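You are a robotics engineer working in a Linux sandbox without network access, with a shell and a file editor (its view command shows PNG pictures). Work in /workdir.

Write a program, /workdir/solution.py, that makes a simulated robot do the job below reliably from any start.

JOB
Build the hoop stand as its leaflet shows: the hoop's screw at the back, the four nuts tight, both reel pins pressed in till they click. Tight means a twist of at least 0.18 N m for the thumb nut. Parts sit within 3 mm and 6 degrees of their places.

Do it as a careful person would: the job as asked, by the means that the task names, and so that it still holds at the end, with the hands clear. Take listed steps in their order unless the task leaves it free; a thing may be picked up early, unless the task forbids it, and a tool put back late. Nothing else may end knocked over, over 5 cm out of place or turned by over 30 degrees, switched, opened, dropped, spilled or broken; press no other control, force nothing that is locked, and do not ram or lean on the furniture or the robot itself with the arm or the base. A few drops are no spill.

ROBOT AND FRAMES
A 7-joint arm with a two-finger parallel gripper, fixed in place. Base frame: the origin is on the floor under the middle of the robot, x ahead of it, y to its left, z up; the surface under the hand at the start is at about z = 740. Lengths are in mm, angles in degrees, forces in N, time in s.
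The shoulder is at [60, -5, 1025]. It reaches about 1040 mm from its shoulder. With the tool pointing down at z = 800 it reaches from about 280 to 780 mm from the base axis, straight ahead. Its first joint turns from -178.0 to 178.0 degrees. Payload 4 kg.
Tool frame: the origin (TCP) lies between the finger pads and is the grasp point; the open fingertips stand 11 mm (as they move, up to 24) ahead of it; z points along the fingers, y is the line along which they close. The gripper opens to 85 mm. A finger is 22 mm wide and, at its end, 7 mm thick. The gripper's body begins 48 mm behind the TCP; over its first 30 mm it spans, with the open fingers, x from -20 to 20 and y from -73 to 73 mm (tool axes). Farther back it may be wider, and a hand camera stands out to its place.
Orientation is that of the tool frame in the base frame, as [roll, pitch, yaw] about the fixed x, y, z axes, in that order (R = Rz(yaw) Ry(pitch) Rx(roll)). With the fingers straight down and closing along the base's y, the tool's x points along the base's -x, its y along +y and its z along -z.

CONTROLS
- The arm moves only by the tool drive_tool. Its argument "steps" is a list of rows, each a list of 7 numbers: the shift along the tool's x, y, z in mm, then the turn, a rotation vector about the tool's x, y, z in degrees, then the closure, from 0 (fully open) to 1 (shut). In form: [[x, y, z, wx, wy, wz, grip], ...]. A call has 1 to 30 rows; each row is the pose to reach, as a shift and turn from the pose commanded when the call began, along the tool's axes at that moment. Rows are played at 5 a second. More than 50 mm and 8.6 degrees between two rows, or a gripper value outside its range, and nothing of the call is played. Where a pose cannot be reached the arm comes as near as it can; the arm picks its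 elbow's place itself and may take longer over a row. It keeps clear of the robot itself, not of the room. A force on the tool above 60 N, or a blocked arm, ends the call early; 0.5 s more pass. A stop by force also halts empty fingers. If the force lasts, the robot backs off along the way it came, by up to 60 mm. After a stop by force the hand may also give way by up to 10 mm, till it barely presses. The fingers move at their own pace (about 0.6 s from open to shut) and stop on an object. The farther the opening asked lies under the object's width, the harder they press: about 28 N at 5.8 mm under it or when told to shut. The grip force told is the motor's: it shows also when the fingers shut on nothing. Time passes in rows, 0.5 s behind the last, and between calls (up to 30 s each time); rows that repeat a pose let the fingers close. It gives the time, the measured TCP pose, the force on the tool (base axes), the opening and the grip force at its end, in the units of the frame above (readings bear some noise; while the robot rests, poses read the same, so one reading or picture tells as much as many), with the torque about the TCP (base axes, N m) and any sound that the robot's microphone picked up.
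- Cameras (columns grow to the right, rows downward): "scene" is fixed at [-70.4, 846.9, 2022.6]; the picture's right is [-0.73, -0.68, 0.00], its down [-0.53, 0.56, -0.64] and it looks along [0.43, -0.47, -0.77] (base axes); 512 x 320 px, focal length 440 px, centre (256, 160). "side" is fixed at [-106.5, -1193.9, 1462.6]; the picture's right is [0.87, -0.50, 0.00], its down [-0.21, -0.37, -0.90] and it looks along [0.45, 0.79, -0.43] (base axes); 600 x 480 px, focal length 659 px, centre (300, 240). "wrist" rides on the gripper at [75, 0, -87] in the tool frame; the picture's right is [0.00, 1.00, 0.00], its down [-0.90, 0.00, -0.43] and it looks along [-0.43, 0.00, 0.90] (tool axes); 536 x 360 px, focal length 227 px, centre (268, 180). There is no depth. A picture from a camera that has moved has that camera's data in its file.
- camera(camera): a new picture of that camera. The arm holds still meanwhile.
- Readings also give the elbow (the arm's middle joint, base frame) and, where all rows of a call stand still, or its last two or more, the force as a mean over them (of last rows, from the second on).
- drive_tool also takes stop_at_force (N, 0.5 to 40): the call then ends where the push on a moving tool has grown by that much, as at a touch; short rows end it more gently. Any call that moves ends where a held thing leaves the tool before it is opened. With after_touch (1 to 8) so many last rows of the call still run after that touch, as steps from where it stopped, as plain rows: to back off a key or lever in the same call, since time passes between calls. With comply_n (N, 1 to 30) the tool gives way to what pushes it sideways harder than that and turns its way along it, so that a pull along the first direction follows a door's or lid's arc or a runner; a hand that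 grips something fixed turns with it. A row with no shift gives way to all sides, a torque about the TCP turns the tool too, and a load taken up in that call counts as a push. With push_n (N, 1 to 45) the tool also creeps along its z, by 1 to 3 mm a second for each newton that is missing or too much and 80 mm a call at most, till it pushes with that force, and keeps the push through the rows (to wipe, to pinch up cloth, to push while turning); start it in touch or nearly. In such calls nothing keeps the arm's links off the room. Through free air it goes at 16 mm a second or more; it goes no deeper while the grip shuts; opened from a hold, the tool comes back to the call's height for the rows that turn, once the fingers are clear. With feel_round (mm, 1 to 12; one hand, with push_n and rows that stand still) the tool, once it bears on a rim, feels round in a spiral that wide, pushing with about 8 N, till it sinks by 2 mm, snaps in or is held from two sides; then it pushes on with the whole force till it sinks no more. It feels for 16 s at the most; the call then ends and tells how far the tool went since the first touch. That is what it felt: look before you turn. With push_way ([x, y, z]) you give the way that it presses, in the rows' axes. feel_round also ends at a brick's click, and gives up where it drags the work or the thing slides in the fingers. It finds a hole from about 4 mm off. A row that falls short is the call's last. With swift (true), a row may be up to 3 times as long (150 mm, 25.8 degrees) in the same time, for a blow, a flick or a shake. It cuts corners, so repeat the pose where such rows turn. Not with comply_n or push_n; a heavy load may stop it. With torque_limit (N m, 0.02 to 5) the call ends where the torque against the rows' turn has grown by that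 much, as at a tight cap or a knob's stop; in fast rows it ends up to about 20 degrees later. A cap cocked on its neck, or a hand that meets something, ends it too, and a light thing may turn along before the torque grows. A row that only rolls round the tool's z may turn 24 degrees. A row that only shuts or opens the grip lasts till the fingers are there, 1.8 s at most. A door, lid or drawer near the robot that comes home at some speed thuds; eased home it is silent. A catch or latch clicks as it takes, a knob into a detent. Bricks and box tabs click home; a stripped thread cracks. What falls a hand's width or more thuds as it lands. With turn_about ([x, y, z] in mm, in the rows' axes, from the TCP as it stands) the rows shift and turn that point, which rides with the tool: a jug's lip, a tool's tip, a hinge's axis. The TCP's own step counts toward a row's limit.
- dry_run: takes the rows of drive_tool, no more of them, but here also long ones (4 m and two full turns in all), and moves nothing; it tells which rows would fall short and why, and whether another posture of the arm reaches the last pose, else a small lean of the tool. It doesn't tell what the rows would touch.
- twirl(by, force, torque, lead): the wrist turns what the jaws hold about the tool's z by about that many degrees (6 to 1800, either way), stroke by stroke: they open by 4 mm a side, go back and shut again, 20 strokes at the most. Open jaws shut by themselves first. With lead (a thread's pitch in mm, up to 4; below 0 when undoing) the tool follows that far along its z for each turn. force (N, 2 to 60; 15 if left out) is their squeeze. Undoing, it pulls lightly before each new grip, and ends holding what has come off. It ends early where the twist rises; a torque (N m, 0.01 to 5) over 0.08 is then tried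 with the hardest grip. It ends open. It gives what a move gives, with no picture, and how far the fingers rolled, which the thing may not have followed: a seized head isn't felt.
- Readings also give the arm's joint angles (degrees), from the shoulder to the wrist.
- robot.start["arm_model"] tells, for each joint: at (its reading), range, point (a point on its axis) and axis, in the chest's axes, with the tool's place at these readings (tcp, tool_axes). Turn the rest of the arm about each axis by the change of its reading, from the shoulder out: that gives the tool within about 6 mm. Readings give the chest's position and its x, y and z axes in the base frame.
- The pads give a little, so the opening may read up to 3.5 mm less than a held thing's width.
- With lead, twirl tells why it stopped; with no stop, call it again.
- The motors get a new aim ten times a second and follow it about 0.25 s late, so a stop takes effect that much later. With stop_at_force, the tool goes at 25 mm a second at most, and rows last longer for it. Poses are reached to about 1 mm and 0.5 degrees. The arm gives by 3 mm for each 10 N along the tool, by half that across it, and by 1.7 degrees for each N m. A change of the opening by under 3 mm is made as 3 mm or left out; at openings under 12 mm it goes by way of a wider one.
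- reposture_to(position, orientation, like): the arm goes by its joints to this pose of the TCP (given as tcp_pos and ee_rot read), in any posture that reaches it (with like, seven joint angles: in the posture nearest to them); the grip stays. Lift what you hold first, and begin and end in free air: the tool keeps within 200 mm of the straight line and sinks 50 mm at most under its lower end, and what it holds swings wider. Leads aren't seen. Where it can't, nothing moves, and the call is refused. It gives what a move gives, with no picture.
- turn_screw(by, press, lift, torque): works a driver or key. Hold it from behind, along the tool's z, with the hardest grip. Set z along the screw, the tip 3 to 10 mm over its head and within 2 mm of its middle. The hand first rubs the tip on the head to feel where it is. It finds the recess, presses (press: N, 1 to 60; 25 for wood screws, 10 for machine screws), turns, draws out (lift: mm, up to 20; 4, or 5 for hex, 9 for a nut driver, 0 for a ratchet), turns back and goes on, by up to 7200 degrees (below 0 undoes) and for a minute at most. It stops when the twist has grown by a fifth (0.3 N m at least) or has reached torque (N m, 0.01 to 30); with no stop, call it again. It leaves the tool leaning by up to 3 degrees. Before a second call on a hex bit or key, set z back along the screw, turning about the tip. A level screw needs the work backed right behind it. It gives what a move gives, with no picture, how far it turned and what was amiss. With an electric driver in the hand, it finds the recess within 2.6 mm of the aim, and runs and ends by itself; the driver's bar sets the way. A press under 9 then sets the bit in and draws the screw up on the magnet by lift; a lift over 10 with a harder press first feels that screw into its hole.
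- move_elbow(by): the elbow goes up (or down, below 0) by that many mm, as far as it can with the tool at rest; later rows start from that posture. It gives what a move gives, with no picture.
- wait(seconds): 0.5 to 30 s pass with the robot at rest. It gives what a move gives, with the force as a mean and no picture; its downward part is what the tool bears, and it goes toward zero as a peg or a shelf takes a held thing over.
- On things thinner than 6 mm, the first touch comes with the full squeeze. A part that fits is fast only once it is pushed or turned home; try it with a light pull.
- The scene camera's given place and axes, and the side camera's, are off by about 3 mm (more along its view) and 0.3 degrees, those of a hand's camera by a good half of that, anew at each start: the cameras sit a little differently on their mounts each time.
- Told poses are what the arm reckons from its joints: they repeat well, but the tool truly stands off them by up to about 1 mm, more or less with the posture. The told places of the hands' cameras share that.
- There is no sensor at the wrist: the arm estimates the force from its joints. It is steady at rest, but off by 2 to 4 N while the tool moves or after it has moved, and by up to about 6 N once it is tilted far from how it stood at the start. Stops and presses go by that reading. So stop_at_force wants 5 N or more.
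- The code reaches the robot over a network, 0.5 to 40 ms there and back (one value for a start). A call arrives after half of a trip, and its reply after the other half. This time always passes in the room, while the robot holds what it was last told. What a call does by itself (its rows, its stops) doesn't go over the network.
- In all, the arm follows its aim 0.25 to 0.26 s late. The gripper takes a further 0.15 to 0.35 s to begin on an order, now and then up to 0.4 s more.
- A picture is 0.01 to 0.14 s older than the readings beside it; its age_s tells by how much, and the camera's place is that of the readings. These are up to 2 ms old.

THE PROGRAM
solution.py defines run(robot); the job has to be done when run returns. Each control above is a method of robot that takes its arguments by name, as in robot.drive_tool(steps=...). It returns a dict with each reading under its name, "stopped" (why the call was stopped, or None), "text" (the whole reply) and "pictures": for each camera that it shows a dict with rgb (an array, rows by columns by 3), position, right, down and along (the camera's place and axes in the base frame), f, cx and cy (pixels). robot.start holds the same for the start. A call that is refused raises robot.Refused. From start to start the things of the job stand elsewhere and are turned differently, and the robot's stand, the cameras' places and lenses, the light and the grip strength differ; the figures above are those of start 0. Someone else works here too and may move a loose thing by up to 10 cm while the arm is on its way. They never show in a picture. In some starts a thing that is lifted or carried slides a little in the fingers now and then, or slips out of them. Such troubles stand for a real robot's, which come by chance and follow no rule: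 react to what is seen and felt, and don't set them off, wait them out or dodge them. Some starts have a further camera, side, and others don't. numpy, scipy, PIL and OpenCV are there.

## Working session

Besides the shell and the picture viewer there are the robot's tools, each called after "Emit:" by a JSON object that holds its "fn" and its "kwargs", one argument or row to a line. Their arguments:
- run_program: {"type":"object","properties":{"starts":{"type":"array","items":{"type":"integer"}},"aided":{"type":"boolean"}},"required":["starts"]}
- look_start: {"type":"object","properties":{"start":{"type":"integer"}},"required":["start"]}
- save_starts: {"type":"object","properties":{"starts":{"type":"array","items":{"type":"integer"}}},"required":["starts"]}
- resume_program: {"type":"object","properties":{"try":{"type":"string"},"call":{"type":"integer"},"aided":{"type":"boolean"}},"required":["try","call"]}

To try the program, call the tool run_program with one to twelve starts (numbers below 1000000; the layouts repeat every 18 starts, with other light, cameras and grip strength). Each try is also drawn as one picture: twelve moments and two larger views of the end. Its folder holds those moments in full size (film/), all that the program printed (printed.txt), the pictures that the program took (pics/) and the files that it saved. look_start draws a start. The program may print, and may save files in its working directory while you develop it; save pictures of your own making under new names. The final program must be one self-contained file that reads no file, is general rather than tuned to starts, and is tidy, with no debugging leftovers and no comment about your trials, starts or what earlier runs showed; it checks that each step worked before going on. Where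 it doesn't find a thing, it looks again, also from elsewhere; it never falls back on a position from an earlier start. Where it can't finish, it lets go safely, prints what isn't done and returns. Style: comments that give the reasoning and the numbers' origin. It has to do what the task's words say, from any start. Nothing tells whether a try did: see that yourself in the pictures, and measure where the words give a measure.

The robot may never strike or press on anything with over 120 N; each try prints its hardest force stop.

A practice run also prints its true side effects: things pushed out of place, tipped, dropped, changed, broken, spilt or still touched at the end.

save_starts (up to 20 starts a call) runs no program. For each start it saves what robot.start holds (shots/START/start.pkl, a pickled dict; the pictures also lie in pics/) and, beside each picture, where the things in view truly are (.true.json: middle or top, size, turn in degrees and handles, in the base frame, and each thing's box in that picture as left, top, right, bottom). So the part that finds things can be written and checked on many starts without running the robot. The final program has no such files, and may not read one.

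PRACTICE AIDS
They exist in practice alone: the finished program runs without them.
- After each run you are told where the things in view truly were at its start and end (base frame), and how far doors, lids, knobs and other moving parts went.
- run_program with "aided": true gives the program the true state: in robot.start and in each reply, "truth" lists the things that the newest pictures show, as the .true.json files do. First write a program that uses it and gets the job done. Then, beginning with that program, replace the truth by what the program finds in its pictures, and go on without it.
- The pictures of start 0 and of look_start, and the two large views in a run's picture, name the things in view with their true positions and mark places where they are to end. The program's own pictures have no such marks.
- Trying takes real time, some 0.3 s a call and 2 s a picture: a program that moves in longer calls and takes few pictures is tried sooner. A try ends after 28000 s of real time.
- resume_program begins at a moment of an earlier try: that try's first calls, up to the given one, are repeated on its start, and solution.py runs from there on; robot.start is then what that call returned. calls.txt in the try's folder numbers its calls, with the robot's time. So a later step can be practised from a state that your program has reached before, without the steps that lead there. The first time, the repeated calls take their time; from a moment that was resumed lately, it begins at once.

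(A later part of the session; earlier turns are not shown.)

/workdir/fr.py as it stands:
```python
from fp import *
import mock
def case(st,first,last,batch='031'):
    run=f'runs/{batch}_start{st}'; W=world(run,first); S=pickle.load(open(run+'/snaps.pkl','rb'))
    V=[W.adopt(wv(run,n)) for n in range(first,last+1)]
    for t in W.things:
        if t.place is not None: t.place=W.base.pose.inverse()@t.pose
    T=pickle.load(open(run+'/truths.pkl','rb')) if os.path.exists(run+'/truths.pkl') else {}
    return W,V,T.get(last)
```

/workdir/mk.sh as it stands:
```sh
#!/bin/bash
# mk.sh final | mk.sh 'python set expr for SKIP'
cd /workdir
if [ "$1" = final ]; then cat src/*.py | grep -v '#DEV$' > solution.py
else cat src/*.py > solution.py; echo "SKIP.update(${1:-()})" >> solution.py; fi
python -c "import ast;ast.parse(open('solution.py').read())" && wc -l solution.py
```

```bash
cd /workdir; sed -n 1,290p src/g_job.py
```

```text
# ---------------------------------------------------------------- the job

# A nut (pitch 1) meets the clamp ring after some 2050 to 2160 degrees. Up to RUN_DOWN it turns freely and
# may be spun fast; on a tight nut a fast stroke would fling the stand about.
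RUN_DOWN, HOME = 1920, 2160
STROKE = 240  # what the last joint has to spare to both sides of its middle, with the elbow still well up


def seats():
    """The leaflet's steps. Heights over the table: base 22, pillars 77, seat ring 86, hoop 102, rods 123.

    A nut sinks 6 onto its stud before the thread takes it; a pin's stub is 10 long and tight in its hole.
    """
    return ([Seat(PILLAR, rod, 22, 101, 15) for rod in RODS]
            + [Seat(SEAT, MIDDLE, 77, 46, 15), Seat(HOOP, MIDDLE, 86, 6, 2.2), Seat(CLAMP, MIDDLE, 102, 21, 6)]
            + [Seat(NUT, rod, 117, 6, 2.2) for rod in RODS]
            + [Seat(PIN, hole, 12, 10, 7, force=12) for hole in (BACK_HOLE, MIDDLE_HOLE)]
            + [Seat(GREEN, MIDDLE_HOLE, 32, 50, 12), Seat(PURPLE, BACK_HOLE, 32, 50, 12), Seat(CUSHION, RECESS, 12, 10, 5)])


class Job:
    """The steps of the work. While a part is `held`, `hold` is its latest measured pose in the tool frame."""

    def __init__(self, robot):
        self.arm, self.seats, self.scene = Arm(robot), seats(), View(robot.start["pictures"]["scene"])
        self.world = self.planner = self.front = self.held = self.grip = self.hold = None
        self.moved_aside = []

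    # -------- moving and looking

    def travel(self, goal):
        """Straight up, over, and straight down to the goal."""
        arm = self.arm
        if arm.joints[5] < -40:  # the wrist has flipped over, which costs the last joint its range
            self.straighten()
        poses = self.planner.route(goal, self.held, self.hold)
        note('travel', goal.p, 'top', max(pose.p[2] for pose in poses))  #DEV
        free = arm.pose.gap(poses[0])[0] < 1 or arm.line(poses[0])
        if abs(arm.joints[2]) > 30:  # the elbow has sagged to one side
            arm.call("move_elbow", by=200)
        free = free and arm.drive(poses[:0:-2][::-1])
        if free and arm.pose.gap(poses[-1])[0] > 8:
            arm.call("move_elbow", by=200)
            free = arm.line(poses[-1])
        if not free or arm.pose.gap(poses[-1])[0] > 8 or (poses[-1].gap(goal)[0] > 1 and not arm.line(goal)):
            raise Trouble("the arm did not get to its pose")

    def look(self, target=None):
        view = self.world.adopt(self.arm.view())
        note('look', PICTURES[0], self.arm.pose.p)  #DEV
        if self.held:
            self.held.pose = self.arm.pose @ self.hold
        snapshot(self)  #DEV
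        self.world.review(view, target, self.held)
        return view

    def views_from(self, poses):
        views = []
        for pose in poses:
            if self.planner.price(pose, 85, 0) < 0.1:
                self.travel(pose)
                views.append(self.arm.view())
                if self.world: snapshot(self)  #DEV
        return views

    def sweep(self):
        """Pictures of the whole table, from two arcs that pass over the leaflet."""
        arcs = ((440, 1180, 10, (55, 20, -20, -55)), (700, 1200, 20, (-50, -17, 17, 50)))
        return self.views_from(
            viewpoint(self.arm.chain.foot + radius * heading(self.front + turn) + height * UP, self.front + turn, tilt)
            for radius, height, tilt, turns in arcs for turn in turns)

    def circle(self, place, spread=0.0):
        """Closer pictures of one place with the hand turned four ways, from `spread` to each side so that heights show."""
        foot, poses = self.arm.chain.foot, []
        for turn, side, height, tilt in ((0, -0.6, 1080, 20), (120, 1, 1030, 0), (40, 1, 1000, -10), (-120, 1, 1030, 0)):
            yaw = bearing(place - foot) + turn
            eye = np.clip(apart(place, foot), 380, 680) * heading(yaw - turn) + side * spread * heading(yaw)
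            poses.append(viewpoint(foot + eye + height * UP, yaw, tilt))
        return self.views_from(poses)

    def outlook(self):
        """A pose high over the table's near side, clear of everything on it."""
        return viewpoint(self.arm.chain.foot + 440 * heading(self.front) + 1180 * UP, self.front, 10)

    def straighten(self):
        """Brings the elbow straight up, whatever the arm's posture. If that is refused, the posture has to do."""
        self.arm.lift(max(1090 - self.arm.pose.p[2], 0))
        with contextlib.suppress(Trouble):
            self.arm.reposture(self.outlook())

    def survey(self):
        """Finds the table in the scene camera's picture and all else with the hand camera."""
        self.planner = Planner(self.arm, World([self.scene]))
        self.front = bearing(self.planner.world.centre - self.arm.chain.foot[:2])
        self.arm.jaws(85)
        self.straighten()
        views = self.sweep()
        self.world = self.planner.world = world = World(views)
        world.search(views, [BASE, LEAFLET])
        if not world.all(BASE):
            raise Trouble("the stand's base is not in sight")
        close = [world.adopt(view) for view in self.circle(world.base.pose.p)]
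        if not world.calibrate(close):
            raise Trouble("the stand's base could not be measured")
        world.search([world.adopt(view) for view in views + close])

    def find(self, kind):
        """The loose things of a kind: any that fell onto the stand, then the nearest.

        If one is missing, it looks where that was, then at the whole table, then, unless there is
        another to go on with, closely at each part of the table.
        """
        def loose():
            return [thing for thing in world.all(kind) if not thing.lost and thing.place is None]

        world, foot, views = self.world, self.arm.chain.foot, []
        places = [thing.pose.p for thing in world.all(kind) if thing.lost][:1]
        corners = [foot + radius * heading(self.front + turn) for turn in (45, 0, -45) for radius in (380, 680)]
        for attempt, place in enumerate(places + [None] + corners):
            if kind not in world.missing() or (attempt > len(places) and loose()):
                break
            self.arm.jaws(85)
            del views[4:]  # the first, close pictures may hold a faint likeness that proves the best
            for view in self.sweep() if place is None else self.circle(place, 90):
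                world.notice_losses(world.adopt(view))
                views.append(view)
            note('find', kind.name, place, PICTURES[0], len(views))  #DEV
            world.search(views, fallen=None if kind is BASE else kind, bar=CLEAR if attempt < len(places) else PLAIN)
        if not loose():
            raise Impasse(f"a {kind.name} is not to be found")
        return sorted(loose(), key=lambda thing: (not kind.raised(thing.pose), apart(thing.pose.p, foot)))

    # -------- taking and putting down

    def approach(self, thing, grip, seat=None):
        """Brings the open jaws round a thing after a close look at it; returns the grip as it is then."""
        arm = self.arm
        for _ in range(4):
            arm.jaws(grip.opening)
            self.travel(self.planner.lookout(grip))
            self.look(thing)
            if thing.lost:
                raise Trouble(f"the {thing.kind.name} is not where it was")
            planned, grip = grip, self.planner.grip(thing, seat, steady=True)
            if grip is None:
                raise Trouble(f"there is no room to grip the {thing.kind.name}")
            note('grip', thing.kind.name, thing.pose, grip.pose.p, 'yaw', bearing(grip.pose.R[:, 1]) + 90, 'tilt', grip.tilt, 'w', grip.width, grip.opening, 'slant', grip.slant)  #DEV
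            if np.less(planned.pose.gap(grip.pose), (15, 25)).all():
                break
        if grip.opening != planned.opening:
            arm.jaws(grip.opening)
        hover = grip.pose.shifted(45 * UP)
        if not np.less(arm.pose.gap(hover), (25, 8)).all():
            self.travel(hover)
        arm.settle(hover, 1.0)
        # The force estimate drifts in motion, so only a second stop is taken as a touch.
        if arm.sink(grip.pose, 7) > 2 and arm.sink(grip.pose, 7) > 2:
            thing.failures.append(grip.pose)
            arm.lift(45)
            raise Trouble(f"the fingers met something beside the {thing.kind.name}")
        arm.settle(grip.pose, 0.4 if thing.place else 0.8)
        return grip

    def take(self, thing, grip, seat=None):
        arm = self.arm
        grip = self.approach(thing, grip, seat)
        arm.jaws(0)
        if not -4.5 < arm.width - grip.width < 4:
            thing.failures.append(grip.pose)
            if arm.width < 1.5:
                thing.lost = True
                self.world.mirages.append(thing.pose)
            self.let_go(grip.opening)
            raise Trouble(f"the jaws did not shut on the {thing.kind.name}")
        # The jaws centre the part between them; the tool's other errors stay.
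        grip.hold = grip.hold.shifted(-grip.pose.inverse()(arm.pose.p) * [1, 0, 1])
        self.held, self.grip, self.hold, arm.span = thing, grip, grip.hold, arm.width
        thing.place, thing.faint = None, False

    def let_go(self, opening):
        self.arm.jaws(min(opening, 85))
        self.held = None
        self.arm.lift(75)

    def gauge(self, view):
        """Measures the held part: as it was gripped, unless only a slide between the pads fits. False if neither does."""
        tcp, kind = self.arm.pose, self.held.kind
        # Flat pads let a part slide along them and swing about the tool's y. A ring's curved wall may also twist.
        roll, twist, twists = (1.0, 1.5, (0, 10, -10)) if kind.wall else (0.2, 0.2, (0,))
        pads = tcp @ Pose([0, 0, tip_ahead(self.arm.width) - 10])

        def fit(pose, leeway, windows):
            return fit_edges([view], kind, pose, leeway, windows, pads, lenient=True)

        firm = fit(tcp @ self.grip.hold, [1.0, 0.7, 0.3, 0.2, 0.7, twist], (4, 2.5, 1.5, 1.5))
        note('  gauge', kind.name, 'firm', firm.share, firm.count, (tcp @ self.grip.hold).step_to(firm.pose))  #DEV
        if firm.share < 0.5:
            poses = [pads.stepped([0, 0, down, 0, swing, turn]) @ pads.inverse() @ firm.pose
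                     for down in (0, 5) for swing in (0, 10, -10, 20, -20) for turn in twists]
            for _ in range(3 if kind.wall else 1):  # a fit from far off gets only part of the way
                fits = sorted((fit(pose, [4, 0.7, 6, roll, 8, 3 * twist], (10, 6, 3, 1.5, 1.5)) for pose in poses),
                              key=lambda way: -way.count)
                slid, poses = fits[0], [way.pose for way in fits[:3]]
            note('  slid', slid.share, slid.count, pads.step_to(slid.pose @ (tcp @ self.grip.hold).inverse() @ pads))  #DEV
            if slid.share > 0.45 and slid.count > 1.5 * firm.count + 3:
                self.grip.hold = self.hold = tcp.inverse() @ slid.pose
                return True
        if firm.share > 0.3:
            self.hold = tcp.inverse() @ firm.pose
        return firm.share > 0.3

    def aim(self, place, height, strict=False):
        """Brings the held part `height` over place(), by pictures. Returns the tool's pose with the part there.

        If strict, it does not go on with a part that it could not measure.
        """
        goal = place() @ self.hold.inverse()
        for _ in range(4):
            high = goal.shifted((height + 14) * UP)
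            if not np.less(self.arm.pose.gap(high), (20, 12)).all():
                self.travel(high)
            else:
                self.arm.settle(high, 1.0)
            if not self.gauge(self.look()) and strict:
                raise Trouble(f"the {self.held.kind.name} hangs askew in the fingers")
            before, goal = goal, place() @ self.hold.inverse()
            if np.less(before.gap(goal), (2.5, 2.5)).all():
                break
            if self.planner.price(goal.shifted(height * UP), self.arm.width, 0, self.held) == np.inf:
                raise Trouble(f"the {self.held.kind.name} has swung too far in the fingers")
        self.arm.settle(goal.shifted(height * UP))
        return goal

    def put_down(self):
        """Sets the held part on free table, or failing that back where it was taken."""
        thing, grip = self.held, self.grip
        pose = self.planner.resting_place(thing, grip)
        note('put down', thing.kind.name, pose)  #DEV
        if pose:
            goal = self.aim(lambda: pose, 10)
        else:
            goal, pose = grip.pose, grip.part
            thing.failures.append(goal)
            self.travel(goal.shifted(25 * UP))
        self.arm.press(goal, 5, stride=3)
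        thing.pose = pose
        self.let_go(grip.width + 12)

    # -------- building in

    def feel_in(self, seat, goal, pitch, probes):
        """Lowers the part. Where it catches at the mouth, it tries the points of a sunflower spiral in turn.

        Once threaded it can only catch on a shoulder, as under a rod's stud. Rubbing to and fro both
        ways then takes its bore over the middle, where it drops in.
        """
        arm, force, highest = self.arm, seat.force, 0.0
        for probe in range(1, probes + 1):
            left = arm.press(Pose([*arm.pose.p[:2], goal.p[2]], goal.R), force)
            note('  probe', left, (arm.pose.p - goal.p)[:2])  #DEV
            if left < seat.slack:
                return True
            highest = max(highest, left)
            if seat.kind is PIN and left < highest - 1.3:  # pushes on the same wood end within 1 mm of each other
                arm.lift(20)
                raise Trouble("the reel pin gives way in the fingers")
            if left < seat.depth - 6:
                force, pressed = 12, Pose(arm.pose.p - 2 * UP, goal.R)
                arm.drive([pressed.shifted(by * heading(40 * probe + way))
                           for way in (0, 90) for by in (0.7, 1.4, 2, 1, 0, -1, -2, -1.3, -0.6, 0)])
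            else:
                arm.lift(3)
                aside = goal.p + pitch * np.sqrt(probe) * heading(137.5 * probe)
                arm.settle(Pose([*aside[:2], arm.pose.p[2]], goal.R), 0.35)
        arm.line(goal.shifted((seat.depth + 12) * UP))
        return False

    def insert(self, seat, place):
        thing, arm = self.held, self.arm
        arm.sounds = ""
        for pitch, probes in ((0.55, 9), (0.75, 16)):
            # A ring that is lowered askew may be knocked out of the fingers and catch on the rods.
            goal = self.aim(lambda: self.world.base.pose @ place, seat.depth + 6, strict=bool(thing.kind.wall))
            if self.world.base.lost:
                raise Trouble("the stand's base is not where it was")
            if self.feel_in(seat, goal, pitch, probes):
                break
```

```bash
cd /workdir; sed -n 291,530p src/g_job.py
```

```text
        else:
            raise Trouble(f"the {thing.kind.name} would not go in")
        if thing.kind is PIN:  # it clicks at about 15 N
            left = arm.press(Pose([*arm.pose.p[:2], goal.p[2]], goal.R), 24, stride=2)
            note('  pressed', left, arm.sounds)  #DEV
            place = place if "snap" in arm.sounds else place.shifted(max(left, 0) * UP)
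        seat.part, seat.done = thing, thing.kind is not NUT and (thing.kind is not PIN or "snap" in arm.sounds)
        thing.place, thing.pose = place, self.world.base.pose @ place
        self.let_go(self.grip.width + 10)

    def choose(self, seat):
        """A part for this seat and a grip on it. If all lie in tight spots, a neighbour is moved aside first."""
        things = self.find(seat.kind)
        for nut, stud in itertools.product(things, self.seats):  # pulling it off again would lift the whole stand
            if nut.kind is stud.kind is NUT and not stud.part and np.linalg.norm(self.world.base.pose(stud.pose.p) - nut.pose.p) < 3:
                stud.part, nut.place = nut, stud.pose
                raise Trouble("a thumb nut has dropped onto a stud and is left there")
        plans = [(thing, self.planner.grip(thing, seat)) for thing in things]
        plans = sorted(((thing, grip) for thing, grip in plans if grip), key=lambda plan: plan[1].crowding > TIGHT_SPOT)
        if not plans or plans[0][1].crowding > TIGHT_SPOT:
            other, grip = self.planner.hindrance(things[0], seat)
            if other and other not in self.moved_aside:
                note('ASIDE', other.kind.name)  #DEV
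                self.take(other, grip)
                self.moved_aside.append(other)
                self.put_down()
                return self.choose(seat)
        if not plans:
            things[0].lost = True  # so that it is looked at again from close by
            raise Trouble(f"there is no room to grip a {seat.kind.name}")
        return plans[0]

    def fill(self, seat):
        """Fetches a part and builds it in. One that can't be gripped as its seat needs is first set down elsewhere."""
        if seat.part:
            return self.confirm(seat)
        self.find(BASE)
        thing, grip = self.choose(seat)
        for _ in range(3):
            self.take(thing, grip, seat)
            place = self.planner.seating(thing, self.grip, seat)[1] if self.grip.slant <= seat.kind.tilt else None
            if place:
                self.insert(seat, place)
                return self.confirm(seat)
            self.put_down()
            grip = self.planner.grip(thing, seat)
            if grip is None:
                break
        raise Trouble(f"no grip on the {seat.kind.name} suits its place")

    def confirm(self, seat):
        """Checks in pictures that the part sits in its place; if not, it counts as loose again.

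        Most parts have too little play to sit askew. The hoop may, so it gets pictures from all round.
        """
        thing, kind = seat.part, seat.kind

        def measure(views):
            return fit_edges(views, kind, thing.pose, [1.5, 1.5, 1.5, 1, 1, 1.5], (6, 3, 1.5, 1.5), lenient=True)

        fit = measure([self.look()])
        note('CONFIRM', kind.name, fit.share, fit.count, thing.pose.step_to(fit.pose))  #DEV
        if fit.share < 0.35 or kind is HOOP:
            fit = measure([self.world.adopt(view) for view in self.circle(thing.pose.p)])
            note('CONFIRM2', kind.name, fit.share, fit.count, thing.pose.step_to(fit.pose))  #DEV
        askew = kind is HOOP and abs(wrap(fit.pose.yaw - self.world.base.pose.yaw)) > 3.5
        if fit.share < 0.25 or askew:
            seat.part, seat.done, thing.place = None, False, None
            thing.pose, thing.lost = Pose.flat(*thing.pose.p, fit.pose.yaw), fit.share < 0.25
            raise Trouble(f"the {kind.name} does not sit in its place")

    def reach_for(self, seat):
        """Brings the open jaws, upright, round a part that is built in."""
        self.find(BASE)
        seat.part.lost = False
        grip = self.planner.grip(seat.part)
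        if grip is None:
            raise Trouble(f"there is no room to grip the {seat.kind.name}")
        return self.approach(seat.part, grip)

    def regrip(self):
        """Takes a new grip on a nut, so that a STROKE is left to turn."""
        arm = self.arm
        arm.jaws(33)
        arm.roll_to(STROKE / 2)
        arm.jaws(0)
        if abs(arm.width - NUT.grip[0]) > 3:
            self.let_go(45)
            raise Trouble("the jaws did not shut on the thumb nut")

    def turn(self, seat, by, stride):
        """Turns the gripped nut and follows it down its thread."""
        down = (min(seat.turned + by, HOME) - min(seat.turned, HOME)) / 360
        seat.turned += by
        seat.part.place = seat.part.place.shifted(-down * UP)
        seat.part.pose = seat.part.pose.shifted(-down * UP)
        self.arm.roll(by, stride, lead=down * 360 / by)

    def leave_nut(self):
        self.arm.jaws(37)
        self.arm.lift(20)
        self.arm.roll_to(0)
        self.arm.lift(55)

    def run_down(self, seat):
        """Spins a nut down to just over the clamp ring. What a stop leaves undone is done slowly later."""
        self.reach_for(seat)
        while seat.turned < RUN_DOWN:
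            self.regrip()
            self.turn(seat, STROKE, 16)
            if self.arm.stopped:
                break
        self.leave_nut()

    def turn_till_slip(self, seat):
        """One slow stroke, which ends early when the pads have slipped over two of the nut's twelve knurls.

        At the full squeeze that takes 0.25 N m or more, against the 0.18 asked for. The wrist's own
        torque reading is too noisy to tell, but the opening rises and falls with each knurl that
        passes, and stays as it is while the nut follows. Returns about how far the nut followed.
        """
        self.regrip()
        widths = [self.arm.width]
        twists = []  #DEV
        while 5 * len(widths) <= STROKE and not seat.done:
            self.turn(seat, 5, 5)
            widths.append(self.arm.width)
            twists.append(round(self.arm.twist, 2))  #DEV
            ways = np.sign(np.diff(widths))
            seat.done = np.count_nonzero(np.diff(ways[ways != 0])) >= 3
        note('RIPPLE', seat.turned, widths, 'twist', twists)  #DEV
        return 5 * max(len(widths) - 1 - 14 * seat.done, 0)  # the two knurls take up to 14 steps

    def make_tight(self, seat):
        """Turns a nut until it is tight. Returns whether it gave by more than a knurl."""
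        self.reach_for(seat)
        seat.done, followed = False, 0
        while not seat.done and followed < 1440:
            followed += self.turn_till_slip(seat)
        self.leave_nut()
        note('SCREW', seat.turned, seat.done, followed)  #DEV
        if not seat.done:
            raise Impasse("a thumb nut turns and turns without getting tight")
        return followed > 30

    def tighten(self, nuts):
        """Goes round the nuts crosswise. One that gives may ease the others, so these are then tried again."""
        settled = 0
        for seat in nuts * 4:
            fresh = not seat.done
            gave = self.persist(self.make_tight, seat)
            settled = 1 if fresh or gave else settled + 1
            if settled == len(nuts):
                return
        raise Impasse("the thumb nuts do not stay tight")

    def click(self, seat):
        """Presses a pin that has not clicked yet again, harder and with the hand upright."""
        grip = self.reach_for(seat)
        self.arm.jaws(0)
        self.arm.sounds = ""
        self.arm.press(grip.pose.shifted(-10 * UP), 34, stride=2)
        seat.done = "snap" in self.arm.sounds
        seat.part.place = seat.pose
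        self.let_go(grip.opening)

    # -------- the whole

    def recover(self):
        """Empties the hand after a mishap. A part that slipped out is no longer an obstacle where it hung."""
        if self.held and self.arm.span:
            self.arm.call("wait", seconds=1.0)
            self.put_down()
        elif self.held:
            self.held.pose, self.held.lost, self.held = Pose(self.arm.pose.p * [1, 1, 0]), True, None
        if self.world and abs(self.arm.joints[2]) > 80:  # from here move_elbow would go the wrong way round
            self.arm.jaws(45)
            self.straighten()

    def persist(self, step, *arguments):
        """Does a step, and after a mishap does it again."""
        for _ in range(8):
            try:
                self.recover()
                return step(*arguments)
            except Trouble as trouble:
                print(f"Trying again: {trouble}.")
                note('TROUBLE', trouble)  #DEV
        raise Impasse("the same step keeps failing")

    def build(self):
        self.persist(self.survey)
        nuts = [seat for seat in self.seats if seat.kind is NUT]
        for index, seat in enumerate(self.seats):
            if index in SKIP: continue  #DEV
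            note('STEP', index, seat.kind.name, 'call', CALLS[0])  #DEV
            self.persist(self.fill, seat)
            if seat.kind is NUT:
                if 'twirl' in SKIP: seat.done = True; continue  #DEV
                # A nut tightened alone would tip the clamp ring, so all four are run down first.
                self.persist(self.run_down, seat)
                if seat is nuts[-1]:
                    self.tighten(nuts[::-1])
            elif not seat.done:
                self.persist(self.click, seat)

    def withdraw(self):
        """Sets down what is held and takes the hand clear."""
        try:
            self.recover()
        except Trouble:
            if self.arm.span:  # lower it straight down until it rests on something
                self.arm.press(self.arm.pose.shifted((TABLE - self.arm.pose.p[2]) * UP), 6)
                self.let_go(self.grip.width + 12)
        if self.world:
            self.travel(self.outlook())


def run(robot):
    LOG[0] = open('log.txt', 'w')  #DEV
    job = Job(robot)
    try:
        job.build()
    except Impasse as impasse:
        print(f"Stopped: {impasse}.")
    try:
        job.withdraw()
    except (Trouble, Impasse) as trouble:
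        print(f"The hand could not be taken clear: {trouble}.")
    undone = [seat.kind.name for seat in job.seats if not seat.done]
    print("Not done: " + ", ".join(undone) + "." if undone else "The hoop stand is built.")
    note('END', CALLS[0]); pickle.dump(SNAPS, open('snaps.pkl', 'wb'))  #DEV
```

```bash
cd /workdir; ./mk.sh; export OMP_NUM_THREADS=1; (time python t3.py 0 1 2 3 4 5 6 7 > v/t3a.txt 2>&1) 2>&1 | grep real & (python t3.py 8 9 10 11 12 13 14 17 > v/t3b.txt 2>&1); wait; tail -n 12 v/t3a.txt | cut -c1-250; tail -n 12 v/t3b.txt | cut -c1-250
```

```text
1841 solution.py
real	1m36.830s
0 12s [] [] [0.63 1.19 0.76 0.11 0.02 0.09]
1 12s [] [('hoop', [2.7, -0.0, 0.0]), ('pincushion', [3.1, -0.0, 0.0])] [ 0.76 -1.05 -1.62 -0.03 -0.1  -0.16]
2 15s [] [] [ 1.44 -0.04 -1.19 -0.01 -0.1  -0.04]
3 11s [] [] [-0.34  0.09  1.16  0.09 -0.06 -0.03]
4 11s [] [] [-0.58  0.22 -2.71  0.06  0.07 -0.21]
5 11s [] [('seat ring', [2.6, 0.1, 0.0]), ('pillar', [2.7, 0.0, 0.0])] [-0.34  0.48  0.04 -0.07  0.01 -0.14]
6 12s [] [] [-0.42  1.34 -0.04  0.1  -0.05 -0.  ]
7 12s [] [] [ 0.61  0.26 -3.19 -0.03  0.01 -0.01]
8 12s [] [] [ 0.94 -1.72  0.96  0.12 -0.11 -0.01]
9 12s [] [('green reel', [2.8, 0.0, 0.0])] [ 1.29 -1.12 -3.82 -0.08 -0.05 -0.17]
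10 12s [] [] [ 1.13 -1.29 -0.19  0.    0.06 -0.22]
11 16s [] [] [ 0.82 -1.71  2.22  0.13 -0.06 -0.05]
12 12s [] [('seat ring', [2.9, -0.0, 0.0]), ('pillar', [2.6, 0.0, 0.0]), ('pillar', [3.1, 0.0, 0.0]), ('pillar', [2.9, -0.0, 0.0])] [-0.59  0.24 -1.95  0.01 -0.08  0.  ]
13 11s [] [('pillar', [2.5, 0.0, 0.0])] [-0.53 -0.62  0.26  0.14 -0.05 -0.06]
14 16s [] [] [ 0.69 -0.06  0.59 -0.07 -0.15 -0.12]
17 14s [] [] [ 0.11  1.2  -0.75  0.08  0.03 -0.05]
```

```bash
cd /workdir; export OMP_NUM_THREADS=1; cat mock.py | head -80; (timeout 550 python mock.py 0 1 2 3 4 5 6 7 > v/ma.txt 2>&1) & (timeout 550 python mock.py 8 9 10 11 12 13 14 17 > v/mb.txt 2>&1); wait; tail -n 20 v/ma.txt | cut -c1-250; tail -n 20 v/mb.txt | cut -c1-250
```

```text
from dev import *
import sys
class Refused(Exception): pass
class Mock:
    Refused=Refused
    def __init__(s,l):
        s.start=pickle.load(open(f'shots/{l}/start.pkl','rb')); s.ch=Chain(s.start)
        s.pose=Pose(s.start['tcp_pos'],Rotation.from_euler('xyz',s.start['ee_rot'],degrees=True).as_matrix()); s.w=85; s.t=0; s.j7=s.start['joint angles'][6]; s.job=None; s.turn={}
    def reply(s,stopped=None,**kw):
        s.j7=s.ch.polar(s.pose,s.j7)[5]
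        return dict(time=s.t,tcp_pos=np.round(s.pose.p,1).tolist(),ee_rot=Rotation.from_matrix(s.pose.R).as_euler('xyz',degrees=True).round(1).tolist(),wrist_force=0,moment=[0,0,0],grip_width=s.w,stopped=stopped,**{'joint angles':[0]*6+[round(s.j7)]},**kw)
    def drive_tool(s,steps,stop_at_force=None):
        p0=s.pose; heard=None; assert 1<=len(steps)<=30,len(steps)
        for r in steps:
            P=p0.stepped(np.array(r[:6])); d,a=s.pose.gap(P); assert d<=50 and a<=(24 if r[3]==r[4]==0 else 8.6),(d,a); s.pose=P; s.t+=.2
            s.j7=s.ch.polar(s.pose,s.j7)[5]
            if abs(s.j7)>176: print('j7!',s.j7,'at',round(s.t),s.pose.p.round(),round(s.pose.lean))
        s.t+=.5
        if stop_at_force and s.job.held: s.pose=s.pose.shifted((2+.35*stop_at_force)*UP); heard='snap'
        g=steps[-1][6]
        if g<1: s.w=85*(1-g)
        elif not s.job.held:
            s.w=LAST[0].width; k=tuple(np.round(s.pose.p[:2]/20)); t=s.turn[k]=s.turn.get(k,0)+steps[-1][5]
            if t>2200: s.w=round(25.2*np.cos(np.radians(wrap(t,30))),1)
        return s.reply(heard=heard)
    def wait(s,seconds): s.t+=seconds; return s.reply()
    def twirl(s,by,lead,torque):
        k=tuple(np.round(s.pose.p[:2]/20)); t=s.turn.get(k,0); d=min(by,2050-t); s.turn[k]=t+d; s.t+=d/13+10
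        return s.reply('the torque asked for' if d<by else None,**{'fingers rolled':d})
    def reposture_to(s,**k): return s.reply()
LAST=[None]
def go(l):
    r=Mock(l); job=r.job=Job(r); D=pickle.load(open(f'v/world{l}.pkl','rb')); K={k.name:k for k in KINDS}
    W=World.__new__(World); W.corner,W.size,W.table=D[-1]; W.mirages=[]; W.things=[Thing(K[n],Pose(p,R)) for n,p,R in D[:-1]]
    job.world=W; job.planner=Planner(job.arm,W); job.front=bearing(W.centre-job.arm.chain.foot[:2])
    job.survey=lambda:None; job.look=lambda t=None:None; job.gauge=job.confirm=lambda v:True
    ap=job.approach; out=[]
    def approach(thing,grip,seat=None):
        g=LAST[0]=ap(thing,grip,seat)
        c=crowding(W,g.pose,g.opening)
        if thing.place is None and (g.tilt>10 or c>.5 or g.slant>12 or not seat): out.append('%s t%d s%d w%d o%d c%.1f'%(thing.kind.name.split()[0 if thing.kind is not PIN else 1],g.tilt,g.slant,g.width,g.opening,c))
        return g
    job.approach=approach; pd=job.put_down
    def put_down(): out.append('PARK'); pd()
    job.put_down=put_down; t0=time.time()
    try: job.build(); job.withdraw()
    except Impasse as e: print('IMPASSE',e)
    print(l,'%.0fs robot, %.0fs cpu'%(r.t,time.time()-t0),'; '.join(out),flush=True)
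if __name__=='__main__':
    L=[int(a) for a in sys.argv[1:]]; LOG[0]=open('/tmp/mock%d.log'%L[0],'w')
    for l in L: go(l)
def mk(l):
    r=Mock(l); job=r.job=Job(r); D=pickle.load(open(f'v/world{l}.pkl','rb')); K={k.name:k for k in KINDS}
    W=World.__new__(World); W.corner,W.size,W.table=D[-1]; W.things=[Thing(K[n],Pose(p,R)) for n,p,R in D[:-1]]
    return W,Planner(job.arm,W)
0 954s robot, 14s cpu clamp t20 s19 w15 o35 c0.1; PARK; PARK; pin t0 s96 w70 o85 c0.6; PARK; pin t50 s47 w6 o26 c0.1; pin t50 s47 w6 o26 c0.1
1 932s robot, 10s cpu pin t0 s96 w6 o26 c0.2; PARK; pin t50 s47 w6 o26 c0.1; pin t0 s96 w18 o38 c0.1; PARK; pin t50 s47 w6 o26 c0.2; green t20 s19 w32 o52 c0.1
j7! 180.2867632687642 at 0 [ 460.   -2. 1026.] 180
j7! 177.47997453879353 at 1 [ 463.    6. 1024.] 180
2 940s robot, 12s cpu pin t0 s96 w6 o26 c0.3; PARK; pin t50 s47 w6 o26 c0.1; pin t0 s0 w50 o70 c0.1; PARK; pin t50 s46 w6 o26 c0.2
3 924s robot, 10s cpu pillar t20 s19 w24 o44 c0.1; PARK; pin t50 s47 w6 o26 c0.1; pin t50 s46 w6 o19 c0.4; green t20 s19 w32 o52 c0.2
4 912s robot, 10s cpu pin t0 s96 w6 o26 c0.1; PARK; pin t50 s47 w6 o26 c0.2
5 932s robot, 10s cpu clamp t20 s19 w15 o35 c0.1; PARK; pin t0 s0 w50 o70 c0.1; PARK; pin t0 s96 w18 o38 c0.1; PARK; pin t50 s47 w6 o26 c0.2
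6 974s robot, 11s cpu pillar t20 s19 w24 o44 c0.1; PARK; thumb t20 s19 w25 o45 c0.2; PARK; thumb t20 s19 w25 o45 c0.1; PARK; pin t0 s96 w70 o85 c0.3; PARK; pin t50 s46 w6 o26 c0.1; pin t0 s96 w6 o26 c0.2; PARK; pin t50 s47 w6 o26 c0.1
7 947s robot, 10s cpu pillar t20 s19 w24 o44 c0.1; PARK; pin t0 s96 w6 o26 c0.1; PARK; pin t50 s47 w6 o26 c0.1; pin t0 s96 w70 o85 c0.3; PARK; pin t50 s47 w6 o26 c0.1
8 970s robot, 12s cpu pillar t20 s19 w24 o44 c0.1; PARK; pillar t32 s32 w24 o44 c0.1; PARK; pin t0 s96 w18 o38 c0.3; PARK; pin t50 s47 w6 o26 c0.2; pin t0 s0 w50 o70 c0.1; PARK; pin t0 s96 w18 o38 c0.1; PARK; pin t50 s47 w6 o26 c0.2
9 965s robot, 13s cpu pillar t20 s19 w24 o44 c0.1; PARK; pillar t20 s19 w24 o44 c0.1; PARK; pin t0 s96 w6 o26 c0.4; PARK; pin t50 s47 w6 o26 c0.1; pin t0 s96 w70 o85 c0.3; PARK; pin t50 s47 w6 o26 c0.1
10 945s robot, 12s cpu pillar t20 s19 w24 o44 c0.1; PARK; pin t0 s96 w6 o26 c0.1; PARK; pin t50 s47 w6 o26 c0.1; pin t0 s96 w6 o26 c0.1; PARK; pin t50 s47 w6 o26 c0.2
11 942s robot, 10s cpu clamp t20 s19 w15 o35 c0.1; PARK; pin t0 s96 w70 o85 c0.6; PARK; pin t50 s47 w6 o26 c0.2; pin t0 s96 w70 o85 c0.3; PARK; pin t50 s47 w6 o26 c0.1
12 942s robot, 12s cpu pillar t32 s32 w24 o44 c0.1; PARK; pillar t50 s50 w24 o44 c0.1; PARK; pin t0 s96 w18 o38 c0.1; PARK; pin t50 s47 w6 o26 c0.1
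13 931s robot, 15s cpu pillar t25 s25 w24 o44 c0.1; PARK; pin t0 s96 w18 o38 c1.1; PARK; pin t50 s46 w6 o26 c0.2
14 942s robot, 10s cpu clamp t20 s19 w15 o35 c0.1; PARK; pin t0 s96 w70 o85 c0.3; PARK; pin t50 s47 w6 o26 c0.2; pin t0 s96 w70 o85 c0.3; PARK; pin t50 s46 w6 o26 c0.2; green t20 s19 w32 o52 c0.1
17 975s robot, 11s cpu pillar t20 s19 w24 o44 c0.1; PARK; clamp t20 s19 w15 o35 c0.1; PARK; thumb t0 s0 w25 o45 c0.5; pin t0 s0 w50 o70 c1.2; PARK; pin t0 s96 w18 o38 c0.2; PARK; pin t50 s47 w6 o26 c0.1; pin t0 s96 w6 o26 c0.1; PARK; pin t50 s47 w6 o
```

```bash
cd /workdir; export OMP_NUM_THREADS=1; (timeout 560 python fr2.py > v/fr2.txt 2>&1) & (timeout 560 python fr5.py > v/fr5.txt 2>&1); wait; tail -n 30 v/fr2.txt | cut -c1-220; echo ----; tail -n 20 v/fr5.txt | cut -c1-220
```

```text
311 purple reel [528.0, 150.0, 793.0] 0 -96.0 4s
   m0.62 rest sc0.53 [528.16 151.17 793.00] l0 y0
   m0.55 free sc0.60 [528.04 151.18 793.66] l1 y0
   m0.55 free sc0.60 [528.07 151.16 793.69] l1 y-8
      grip (array([528.16, 151.17, 815.98]), 0, 32, 52, np.float64(0.2), 0, 0)
308 reel pin [511.0, 256.0, 764.0] 79 -57.0 4s
   m0.68 rest sc0.91 [511.78 255.78 769.17] l97 y-112
   m0.67 free sc0.79 [511.48 255.74 765.79] l77 y-17
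   m0.67 free sc0.79 [511.48 255.74 765.78] l77 y-16
      grip (array([516.87, 268.33, 790.65]), 25, 18, 38, np.float64(0.4), 72, 0)
302 pincushion [543.0, 208.0, 771.0] 0 84.0 7s
   m0.63 rest sc0.68 [542.55 209.36 781.25] l0 y0
   m0.63 free sc0.70 [543.75 208.08 774.26] l2 y0
   m0.60 free sc0.69 [543.69 208.01 774.12] l2 y-0
      grip (array([546.67, 210.46, 799.87]), -20, 44, 64, np.float64(0.2), 20, 0)
307 thumb nut [517.0, 101.0, 864.0] 0 -28.0 3s
   m0.86 rest sc0.86 [517.75 101.04 864.00] l0 y0
   m0.64 free sc0.75 [517.69 101.03 864.03] l1 y0
   m0.64 free sc0.75 [517.70 101.03 864.04] l1 y0
      grip (array([517.75, 101.04, 884.56]), 0, 25, 45, np.float64(0.3), 0, 0)
308 thumb nut [408.0, 408.0, 864.0] 0 -95.0 4s
   m0.79 rest sc0.71 [408.35 408.22 864.00] l0 y0
   m0.62 free sc0.66 [408.19 408.23 864.11] l2 y-0
   m0.61 free sc0.65 [408.19 408.20 864.09] l2 y-0
      grip (array([408.35, 408.22, 884.56]), 0, 25, 45, np.float64(0.3), 0, 0)
309 thumb nut [445.0, 0.0, 864.0] 0 160.0 3s
   m0.87 rest sc0.86 [444.92 -0.29 864.00] l0 y0
   m0.65 free sc0.75 [444.96 -0.40 863.51] l1 y-0
   m0.65 free sc0.75 [444.94 -0.31 863.54] l2 y-0
      grip (array([444.92,  -0.29, 884.56]), 0, 25, 45, np.float64(0.3), 0, 0)
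----
   m0.76 free sc0.66 [504.17 145.68 766.12] l10 y176 0.87 1494
   m0.75 free sc0.65 [504.17 145.68 766.12] l10 y-4 0.87 1494
      grip (array([567.6 , 159.  , 788.89]), -10, 18.5, 38.5, np.float64(0.3), 1, 1)
318 hoop [618.0, 87.0, 817.0] 55 -148.0 6s -> [580.20 134.90 8.00] l0
   m0.34 free sc0.48 [616.51 84.07 799.09] l59 y-138 0.27 378
   m0.33 free sc0.48 [610.82 93.04 806.33] l56 y6 0.24 344
   m0.32 free sc0.47 [621.44 86.89 794.83] l54 y-144 0.23 338
   m0.29 free sc0.50 [604.38 85.83 850.86] l64 y85 0.19 244
314 pincushion [458.0, 57.0, 772.0] 133 -65.0 6s -> [458.00 58.86 776.25] l59
   m0.45 free sc0.65 [458.00 58.86 776.25] l59 y136 0.31 96
   m0.45 free sc0.62 [459.02 58.36 772.83] l97 y127 0.32 99
   m0.43 free sc0.64 [456.77 58.38 773.09] l56 y-176 0.29 93
   m0.42 free sc0.64 [456.21 59.41 776.95] l49 y175 0.32 104
      grip (array([461.8 ,  63.03, 793.9 ]), 20, 44, 52, np.float64(3.8), 79, 0)
313 seat ring [551.0, 95.0, 833.0] 66 -83.0 4s -> [550.79 93.82 833.05] l66
   m0.69 free sc0.57 [550.79 93.82 833.05] l66 y-83 0.83 1181
   m0.69 free sc0.57 [550.79 93.82 833.05] l66 y97 0.83 1181
   m0.68 free sc0.56 [550.79 93.82 833.05] l66 y-83 0.83 1177
   m0.68 free sc0.55 [550.79 93.82 833.05] l66 y97 0.83 1177
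      grip (array([523.02, 112.25, 914.35]), 50, 18.5, 38.5, np.float64(0.2), 51, 39)
```

```bash
cd /workdir; cat fg3.py; cat fr.py; cat mock3.py; cat drop.py
```

```text
# false finds: every thing is known, one phantom is "missing"
from fp import *
import sys
LOG[0]=None
oj=World.judge; REC=[]
def judge(s,views,kind,score,pose,free=False):
    m,p=oj(s,views,kind,score,pose,free); REC.append((m,free,kind.raised(p),p,score)); return 0.0,p
World.judge=judge
def test(run,ns,kinds,tag):
    S=pickle.load(open(run+'/snaps.pkl','rb'))
    n0=max([k for k in S if k<=ns[0]] or [min(S)])
    W=world(run,n0); 
    if S[n0]['held']: return
    V=[W.adopt(wv(run,n,S[n]['w'] if n in S else S[n0]['w'])) for n in ns]; out=[]
    for k in kinds:
        k.count+=1; REC.clear(); W.search(V,[k],fallen=k if len(ns)>1 else None); k.count-=1
        f=lambda a:max([r for r in REC if (r[1],r[2] or r[1])==a],key=lambda r:r[0],default=(0,))
        out.append('%s %.2f/%.2f/%.2f'%(k.name.split()[-1][:4],f((False,False))[0],f((False,True))[0],f((True,True))[0]))
    print(run[-3:],tag,ns[0],' '.join(out),flush=True)
for st in sys.argv[1:]:
    run='runs/030_start'+st; S=pickle.load(open(run+'/snaps.pkl','rb')); ks=sorted(S)
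    KK=[PILLAR,NUT,PIN,GREEN,CUSHION]
    test(run,[9,10,11,12],KK+[SEAT,HOOP,CLAMP],'bare')
    # the circle after the hoop
    gaps=[a for a,b in zip(ks,ks[1:]) if b-a==5]
    for a in gaps[:1]: test(run,[a+1,a+2,a+3,a+4],KK+[CLAMP],'circ')
    L=open(run+'/log.txt').read().split('\n'); conf=[]; last=0
    for l in L:
        w=l.split()
        if len(w)>2 and w[1]=='look': last=int(w[2])
        if len(w)>2 and w[1]=='CONFIRM': conf.append(last)
    for n in conf[0:16:3]: test(run,[n],KK,'one ')
from fp import *
import mock
def case(st,first,last,batch='031'):
    run=f'runs/{batch}_start{st}'; W=world(run,first); S=pickle.load(open(run+'/snaps.pkl','rb'))
    V=[W.adopt(wv(run,n)) for n in range(first,last+1)]
    for t in W.things:
        if t.place is not None: t.place=W.base.pose.inverse()@t.pose
    T=pickle.load(open(run+'/truths.pkl','rb')) if os.path.exists(run+'/truths.pkl') else {}
    return W,V,T.get(last)
# fallen part near the built stand: mock3.py 'kind' s|l|i N [offset]
from mock import *
import mock
def go(l,name,how,seed):
    rng=np.random.default_rng(seed)
    r=Mock(l); job=r.job=Job(r); D=pickle.load(open(f'v/world{l}.pkl','rb')); K={k.name:k for k in KINDS}
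    W=World.__new__(World); W.corner,W.size,W.table=D[-1]; W.mirages=[]; W.things=[Thing(K[n],Pose(p,R)) for n,p,R in D[:-1]]
    job.world=W; job.planner=Planner(job.arm,W); job.front=bearing(W.centre-job.arm.chain.foot[:2])
    kind=K[name]; seat=[s for s in job.seats if s.kind is kind][-1]
    for s in job.seats[:job.seats.index(seat)]:
        t=[t for t in W.all(s.kind) if t.place is None][0]; t.place=s.pose; t.pose=W.base.pose@s.pose; s.part=t
    t=[t for t in W.all(kind) if t.place is None][0]; W.things.remove(t)
    cells=np.argwhere(cv2.erode(W.table,np.ones((15,15),np.uint8)))
    while True:
        c=cells[rng.integers(len(cells))][::-1]*STEP+W.corner
        P=Pose.flat(*c,TABLE,rng.uniform(0,360))@{'l':kind.lying,'i':kind.inverted,'s':Pose(0*UP)}[how]
        near=min((d.min() for d in W.distances(P(kind.points))),default=99)
        nb=BASE.distance(W.base.pose.inverse()(P(kind.points))).min()
        if 0<near and nb<15 and 330<apart(c,job.arm.chain.foot)<800: break
    t.pose=P; W.things.append(t)
    job.look=lambda t=None:None; job.gauge=job.confirm=lambda v:None; job.find=lambda k:[x for x in W.all(k) if x.place is None]
    ap=job.approach; out=[]
    def approach(thing,grip,seat=None):
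        g=LAST[0]=ap(thing,grip,seat); out.append('%s t%d s%d w%d c%.1f'%(thing.kind.name[:5],g.tilt,g.slant,g.width,g.crowding)); return g
    job.approach=approach; t0=time.time(); job.persist.__func__
    import io,contextlib
    with contextlib.redirect_stdout(io.StringIO()) as o:
        try: job.fill(seat); res='ok'
        except (Impasse,Trouble) as e: res='FAIL '+str(e)[:30]
    print(l,name,how,'r%d near%.1f'%(apart(c,job.arm.chain.foot),nb),W.base.pose.inverse()(t.middle)[:2].round(),res,'%.0fcpu'%(time.time()-t0),'; '.join(out[:4]),flush=True)
LOG[0]=None
for i in range(int(sys.argv[3])): go([0,1,2,3,4,5,6,7,8,9,10,11,12,13,14,17][i%16],sys.argv[1],sys.argv[2],i)

# ---- practice hook: lets parts fall over the stand
ODDS = dict(PILLAR=.25, SEAT=.4, HOOP=.4, CLAMP=.4, NUT=.25, PIN=.4, GREEN=.4, PURPLE=.4, CUSHION=.6)
LIMIT = 1350
_insert, _find, _init, _view = Job.insert, Job.find, Job.__init__, Arm.view
TRUTH = {}
def init(self, robot):
    _init(self, robot)
    self.dice = np.random.default_rng(int(robot.start['pictures']['scene']['rgb'].sum()) + 1)
    odds = {globals()[k]: v for k, v in ODDS.items()}
    self.drops = [seat for seat in self.seats if self.dice.random() < odds[seat.kind]]
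    self.dropped = None
def view(self):
    self.call("wait", seconds=0.5)
    reply = self.robot.camera(camera="wrist")
    PICTURES[0] += 1; CALLS[0] += 1
    TRUTH[PICTURES[0]] = reply.get('truth') or []
    pickle.dump(TRUTH, open('truths.pkl', 'wb'))
    return View(reply["pictures"]["wrist"], self.width, holding=bool(self.span))
def insert(self, seat, place):
    if seat not in self.drops:
        return _insert(self, seat, place)
    self.drops.remove(seat)
    high = (self.world.base.pose @ place @ self.hold.inverse()).shifted((seat.depth + 20) * UP)
    poses = self.planner.route(high, self.held, self.hold)
    into = self.world.base.pose.inverse()
    over = [p for p in poses if (np.abs(into((p @ self.hold)(seat.kind.middle))[:2]) < (150, 110)).all() and self.arm.chain.solve(p) is not None] or [high]
    self.travel(over[self.dice.integers(len(over))])
    note('DROP', seat.kind.name, into @ self.arm.pose @ self.hold, 'call', CALLS[0] + 1)
    self.dropped = self.held
    self.arm.jaws(self.grip.width + 14)
    raise Trouble("the part slipped out of the fingers")
def find(self, kind):
    before = PICTURES[0]
    try:
        return _find(self, kind)
    finally:
        if PICTURES[0] > before:
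            word = kind.name.split()[0 if kind in (GREEN, PURPLE, SEAT, CLAMP) else -1]
            seen = {}
            for n in range(before + 1, PICTURES[0] + 1):
                for t in TRUTH[n]:
                    if word in t['name'].split() and (kind is not HOOP or 'base' not in t['name']):
                        c = t.get('centre') or t.get('middle') or t.get('top')
                        seen[tuple(np.round(c).astype(int).tolist())] = (t.get('tilt'), t.get('yaw'))
            note('TRUE', kind.name, seen, 'MINE', [fmt(t.middle) + ' l%.0f' % t.pose.lean for t in self.world.all(kind) if not t.lost and t.place is None])
def build(self):
    self.persist(self.survey)
    skip = 0
    for index, seat in enumerate(self.seats):
        if index < skip: continue
        if CLOCK[0] > LIMIT: return
        note('STEP', index, seat.kind.name, 'call', CALLS[0])
        try:
            self.persist(self.fill, seat)
            if seat.kind is NUT: seat.done = True
            elif not seat.done: self.persist(self.click, seat)
        except Impasse as impasse:
            note('IMPASSE', impasse); print('IMPASSE', index, impasse)
            skip = 11 if index < 7 else 15 if index in (11, 12) else 0
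            for thing in self.world.all(seat.kind):
                if thing.place is None: thing.lost = False
Job.insert, Job.find, Job.__init__, Arm.view, Job.build = insert, find, init, view, build
```

```bash
cd /workdir; export OMP_NUM_THREADS=1; (timeout 400 python fg3.py 245 246 > v/fg3a.txt 2>&1) & (timeout 400 python fg3.py 247 > v/fg3b.txt 2>&1; timeout 200 python mock3.py 'thumb nut' l 8 > v/m3.txt 2>&1); wait; cat v/fg3a.txt v/fg3b.txt | cut -c1-200; cat v/m3.txt | cut -c1-160; grep -E '^[0-9]' v/fr5.txt | cut -c1-150
```

```text
245 bare 9 pill 0.21/0.38/0.00 nut 0.00/0.00/0.00 pin 0.25/0.24/0.29 reel 0.00/0.00/0.00 pinc 0.00/0.00/0.00 ring 0.00/0.00/0.00 hoop 0.00/0.00/0.16 ring 0.00/0.00/0.00
245 circ 31 pill 0.22/0.28/0.39 nut 0.00/0.00/0.00 pin 0.22/0.21/0.28 reel 0.00/0.00/0.00 pinc 0.00/0.00/0.00 ring 0.00/0.00/0.00
245 one  15 pill 0.00/0.00/0.00 nut 0.00/0.00/0.00 pin 0.37/0.00/0.00 reel 0.00/0.00/0.00 pinc 0.00/0.00/0.00
245 one  24 pill 0.23/0.00/0.00 nut 0.00/0.00/0.00 pin 0.24/0.00/0.00 reel 0.00/0.00/0.00 pinc 0.00/0.00/0.00
245 one  39 pill 0.25/0.00/0.00 nut 0.00/0.00/0.00 pin 0.00/0.00/0.00 reel 0.00/0.00/0.00 pinc 0.00/0.00/0.00
245 one  50 pill 0.00/0.00/0.00 nut 0.00/0.00/0.00 pin 0.19/0.00/0.00 reel 0.00/0.00/0.00 pinc 0.00/0.00/0.00
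245 one  73 pill 0.30/0.00/0.00 nut 0.00/0.00/0.00 pin 0.41/0.00/0.00 reel 0.00/0.00/0.00 pinc 0.00/0.00/0.00
245 one  87 pill 0.00/0.00/0.00 nut 0.00/0.00/0.00 pin 0.00/0.00/0.00 reel 0.00/0.00/0.00 pinc 0.00/0.00/0.00
246 bare 9 pill 0.12/0.28/0.00 nut 0.00/0.00/0.00 pin 0.25/0.18/0.33 reel 0.00/0.00/0.00 pinc 0.00/0.00/0.00 ring 0.00/0.00/0.00 hoop 0.00/0.00/0.15 ring 0.00/0.00/0.00
246 circ 33 pill 0.00/0.23/0.32 nut 0.00/0.00/0.00 pin 0.38/0.27/0.53 reel 0.00/0.00/0.00 pinc 0.00/0.00/0.00 ring 0.00/0.00/0.00
246 one  16 pill 0.18/0.00/0.00 nut 0.00/0.00/0.00 pin 0.26/0.00/0.00 reel 0.00/0.00/0.00 pinc 0.00/0.00/0.00
246 one  31 pill 0.00/0.00/0.00 nut 0.00/0.00/0.00 pin 0.29/0.00/0.00 reel 0.00/0.00/0.00 pinc 0.00/0.00/0.00
246 one  49 pill 0.17/0.00/0.00 nut 0.00/0.00/0.00 pin 0.00/0.00/0.00 reel 0.00/0.00/0.00 pinc 0.00/0.00/0.00
246 one  60 pill 0.00/0.00/0.00 nut 0.00/0.00/0.00 pin 0.00/0.00/0.00 reel 0.00/0.00/0.00 pinc 0.00/0.00/0.00
246 one  80 pill 0.00/0.00/0.00 nut 0.00/0.00/0.00 pin 0.00/0.00/0.00 reel 0.00/0.00/0.00 pinc 0.00/0.00/0.00
246 one  89 pill 0.00/0.00/0.00 nut 0.00/0.00/0.00 pin 0.23/0.00/0.00 reel 0.00/0.00/0.00 pinc 0.00/0.00/0.00
247 bare 9 pill 0.18/0.29/0.00 nut 0.00/0.00/0.00 pin 0.18/0.22/0.34 reel 0.00/0.00/0.00 pinc 0.00/0.00/0.00 ring 0.00/0.00/0.14 hoop 0.00/0.00/0.17 ring 0.00/0.00/0.00
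247 circ 33 pill 0.00/0.00/0.00 nut 0.00/0.00/0.00 pin 0.00/0.00/0.34 reel 0.00/0.00/0.00 pinc 0.00/0.00/0.00 ring 0.00/0.00/0.00
247 one  15 pill 0.00/0.00/0.00 nut 0.00/0.00/0.00 pin 0.36/0.00/0.00 reel 0.00/0.00/0.00 pinc 0.00/0.00/0.00
247 one  26 pill 0.00/0.00/0.00 nut 0.00/0.00/0.00 pin 0.36/0.00/0.00 reel 0.00/0.00/0.00 pinc 0.00/0.00/0.00
247 one  39 pill 0.00/0.00/0.00 nut 0.00/0.00/0.00 pin 0.31/0.00/0.00 reel 0.00/0.00/0.00 pinc 0.00/0.00/0.00
247 one  50 pill 0.00/0.00/0.00 nut 0.00/0.00/0.00 pin 0.29/0.00/0.00 reel 0.00/0.00/0.00 pinc 0.00/0.00/0.00
247 one  70 pill 0.23/0.00/0.00 nut 0.00/0.00/0.00 pin 0.00/0.00/0.00 reel 0.00/0.00/0.00 pinc 0.00/0.00/0.00
247 one  80 pill 0.18/0.00/0.00 nut 0.00/0.00/0.00 pin 0.21/0.00/0.00 reel 0.00/0.00/0.00 pinc 0.00/0.00/0.00
0 thumb nut l r556 near13.5 [ 20. -60.] ok 1cpu thumb t-10 s99 w25 c0.1; thumb t50 s40 w25 c0.1; thumb t0 s0 w25 c0.1
1 thumb nut l r535 near1.3 [150. -12.] FAIL there is no room to grip a thu 1cpu 
2 thumb nut l r698 near0.7 [-13. 107.] FAIL there is no room to grip a thu 1cpu 
3 thumb nut l r595 near6.3 [ 20. -60.] ok 2cpu thumb t25 s64 w25 c1.6; thumb t50 s40 w25 c0.2; thumb t0 s0 w25 c0.3
4 thumb nut l r526 near14.3 [ 20. -60.] ok 1cpu thumb t0 s89 w14 c0.5; thumb t50 s40 w25 c0.1; thumb t0 s0 w25 c0.1
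5 thumb nut l r648 near8.1 [ 20. -60.] ok 1cpu thumb t-10 s80 w25 c0.1; thumb t50 s40 w25 c0.1; thumb t0 s0 w25 c0.2
6 thumb nut l r617 near8.7 [-60. 113.] FAIL there is no room to grip a thu 1cpu 
7 thumb nut l r442 near6.1 [ 20. -60.] ok 1cpu thumb t20 s70 w25 c1.0; thumb t50 s39 w25 c0.3; thumb t0 s0 w25 c0.1
320 thumb nut [477.0, 310.0, 834.0] 180 99.0 5s -> [477.48 310.60 835.00] l0
322 thumb nut [534.0, 38.0, 858.0] 0 -153.0 4s -> [533.14 37.60 857.69] l2
315 thumb nut [482.0, 209.0, 878.0] 0 -151.0 3s -> [481.36 209.60 877.71] l2
312 thumb nut [458.0, 34.0, 747.0] 180 165.0 3s -> [457.10 34.38 747.00] l0
316 seat ring [505.0, 146.0, 766.0] 10 -94.0 3s -> [504.17 145.68 766.12] l10
318 hoop [618.0, 87.0, 817.0] 55 -148.0 6s -> [580.20 134.90 8.00] l0
314 pincushion [458.0, 57.0, 772.0] 133 -65.0 6s -> [458.00 58.86 776.25] l59
313 seat ring [551.0, 95.0, 833.0] 66 -83.0 4s -> [550.79 93.82 833.05] l66
```

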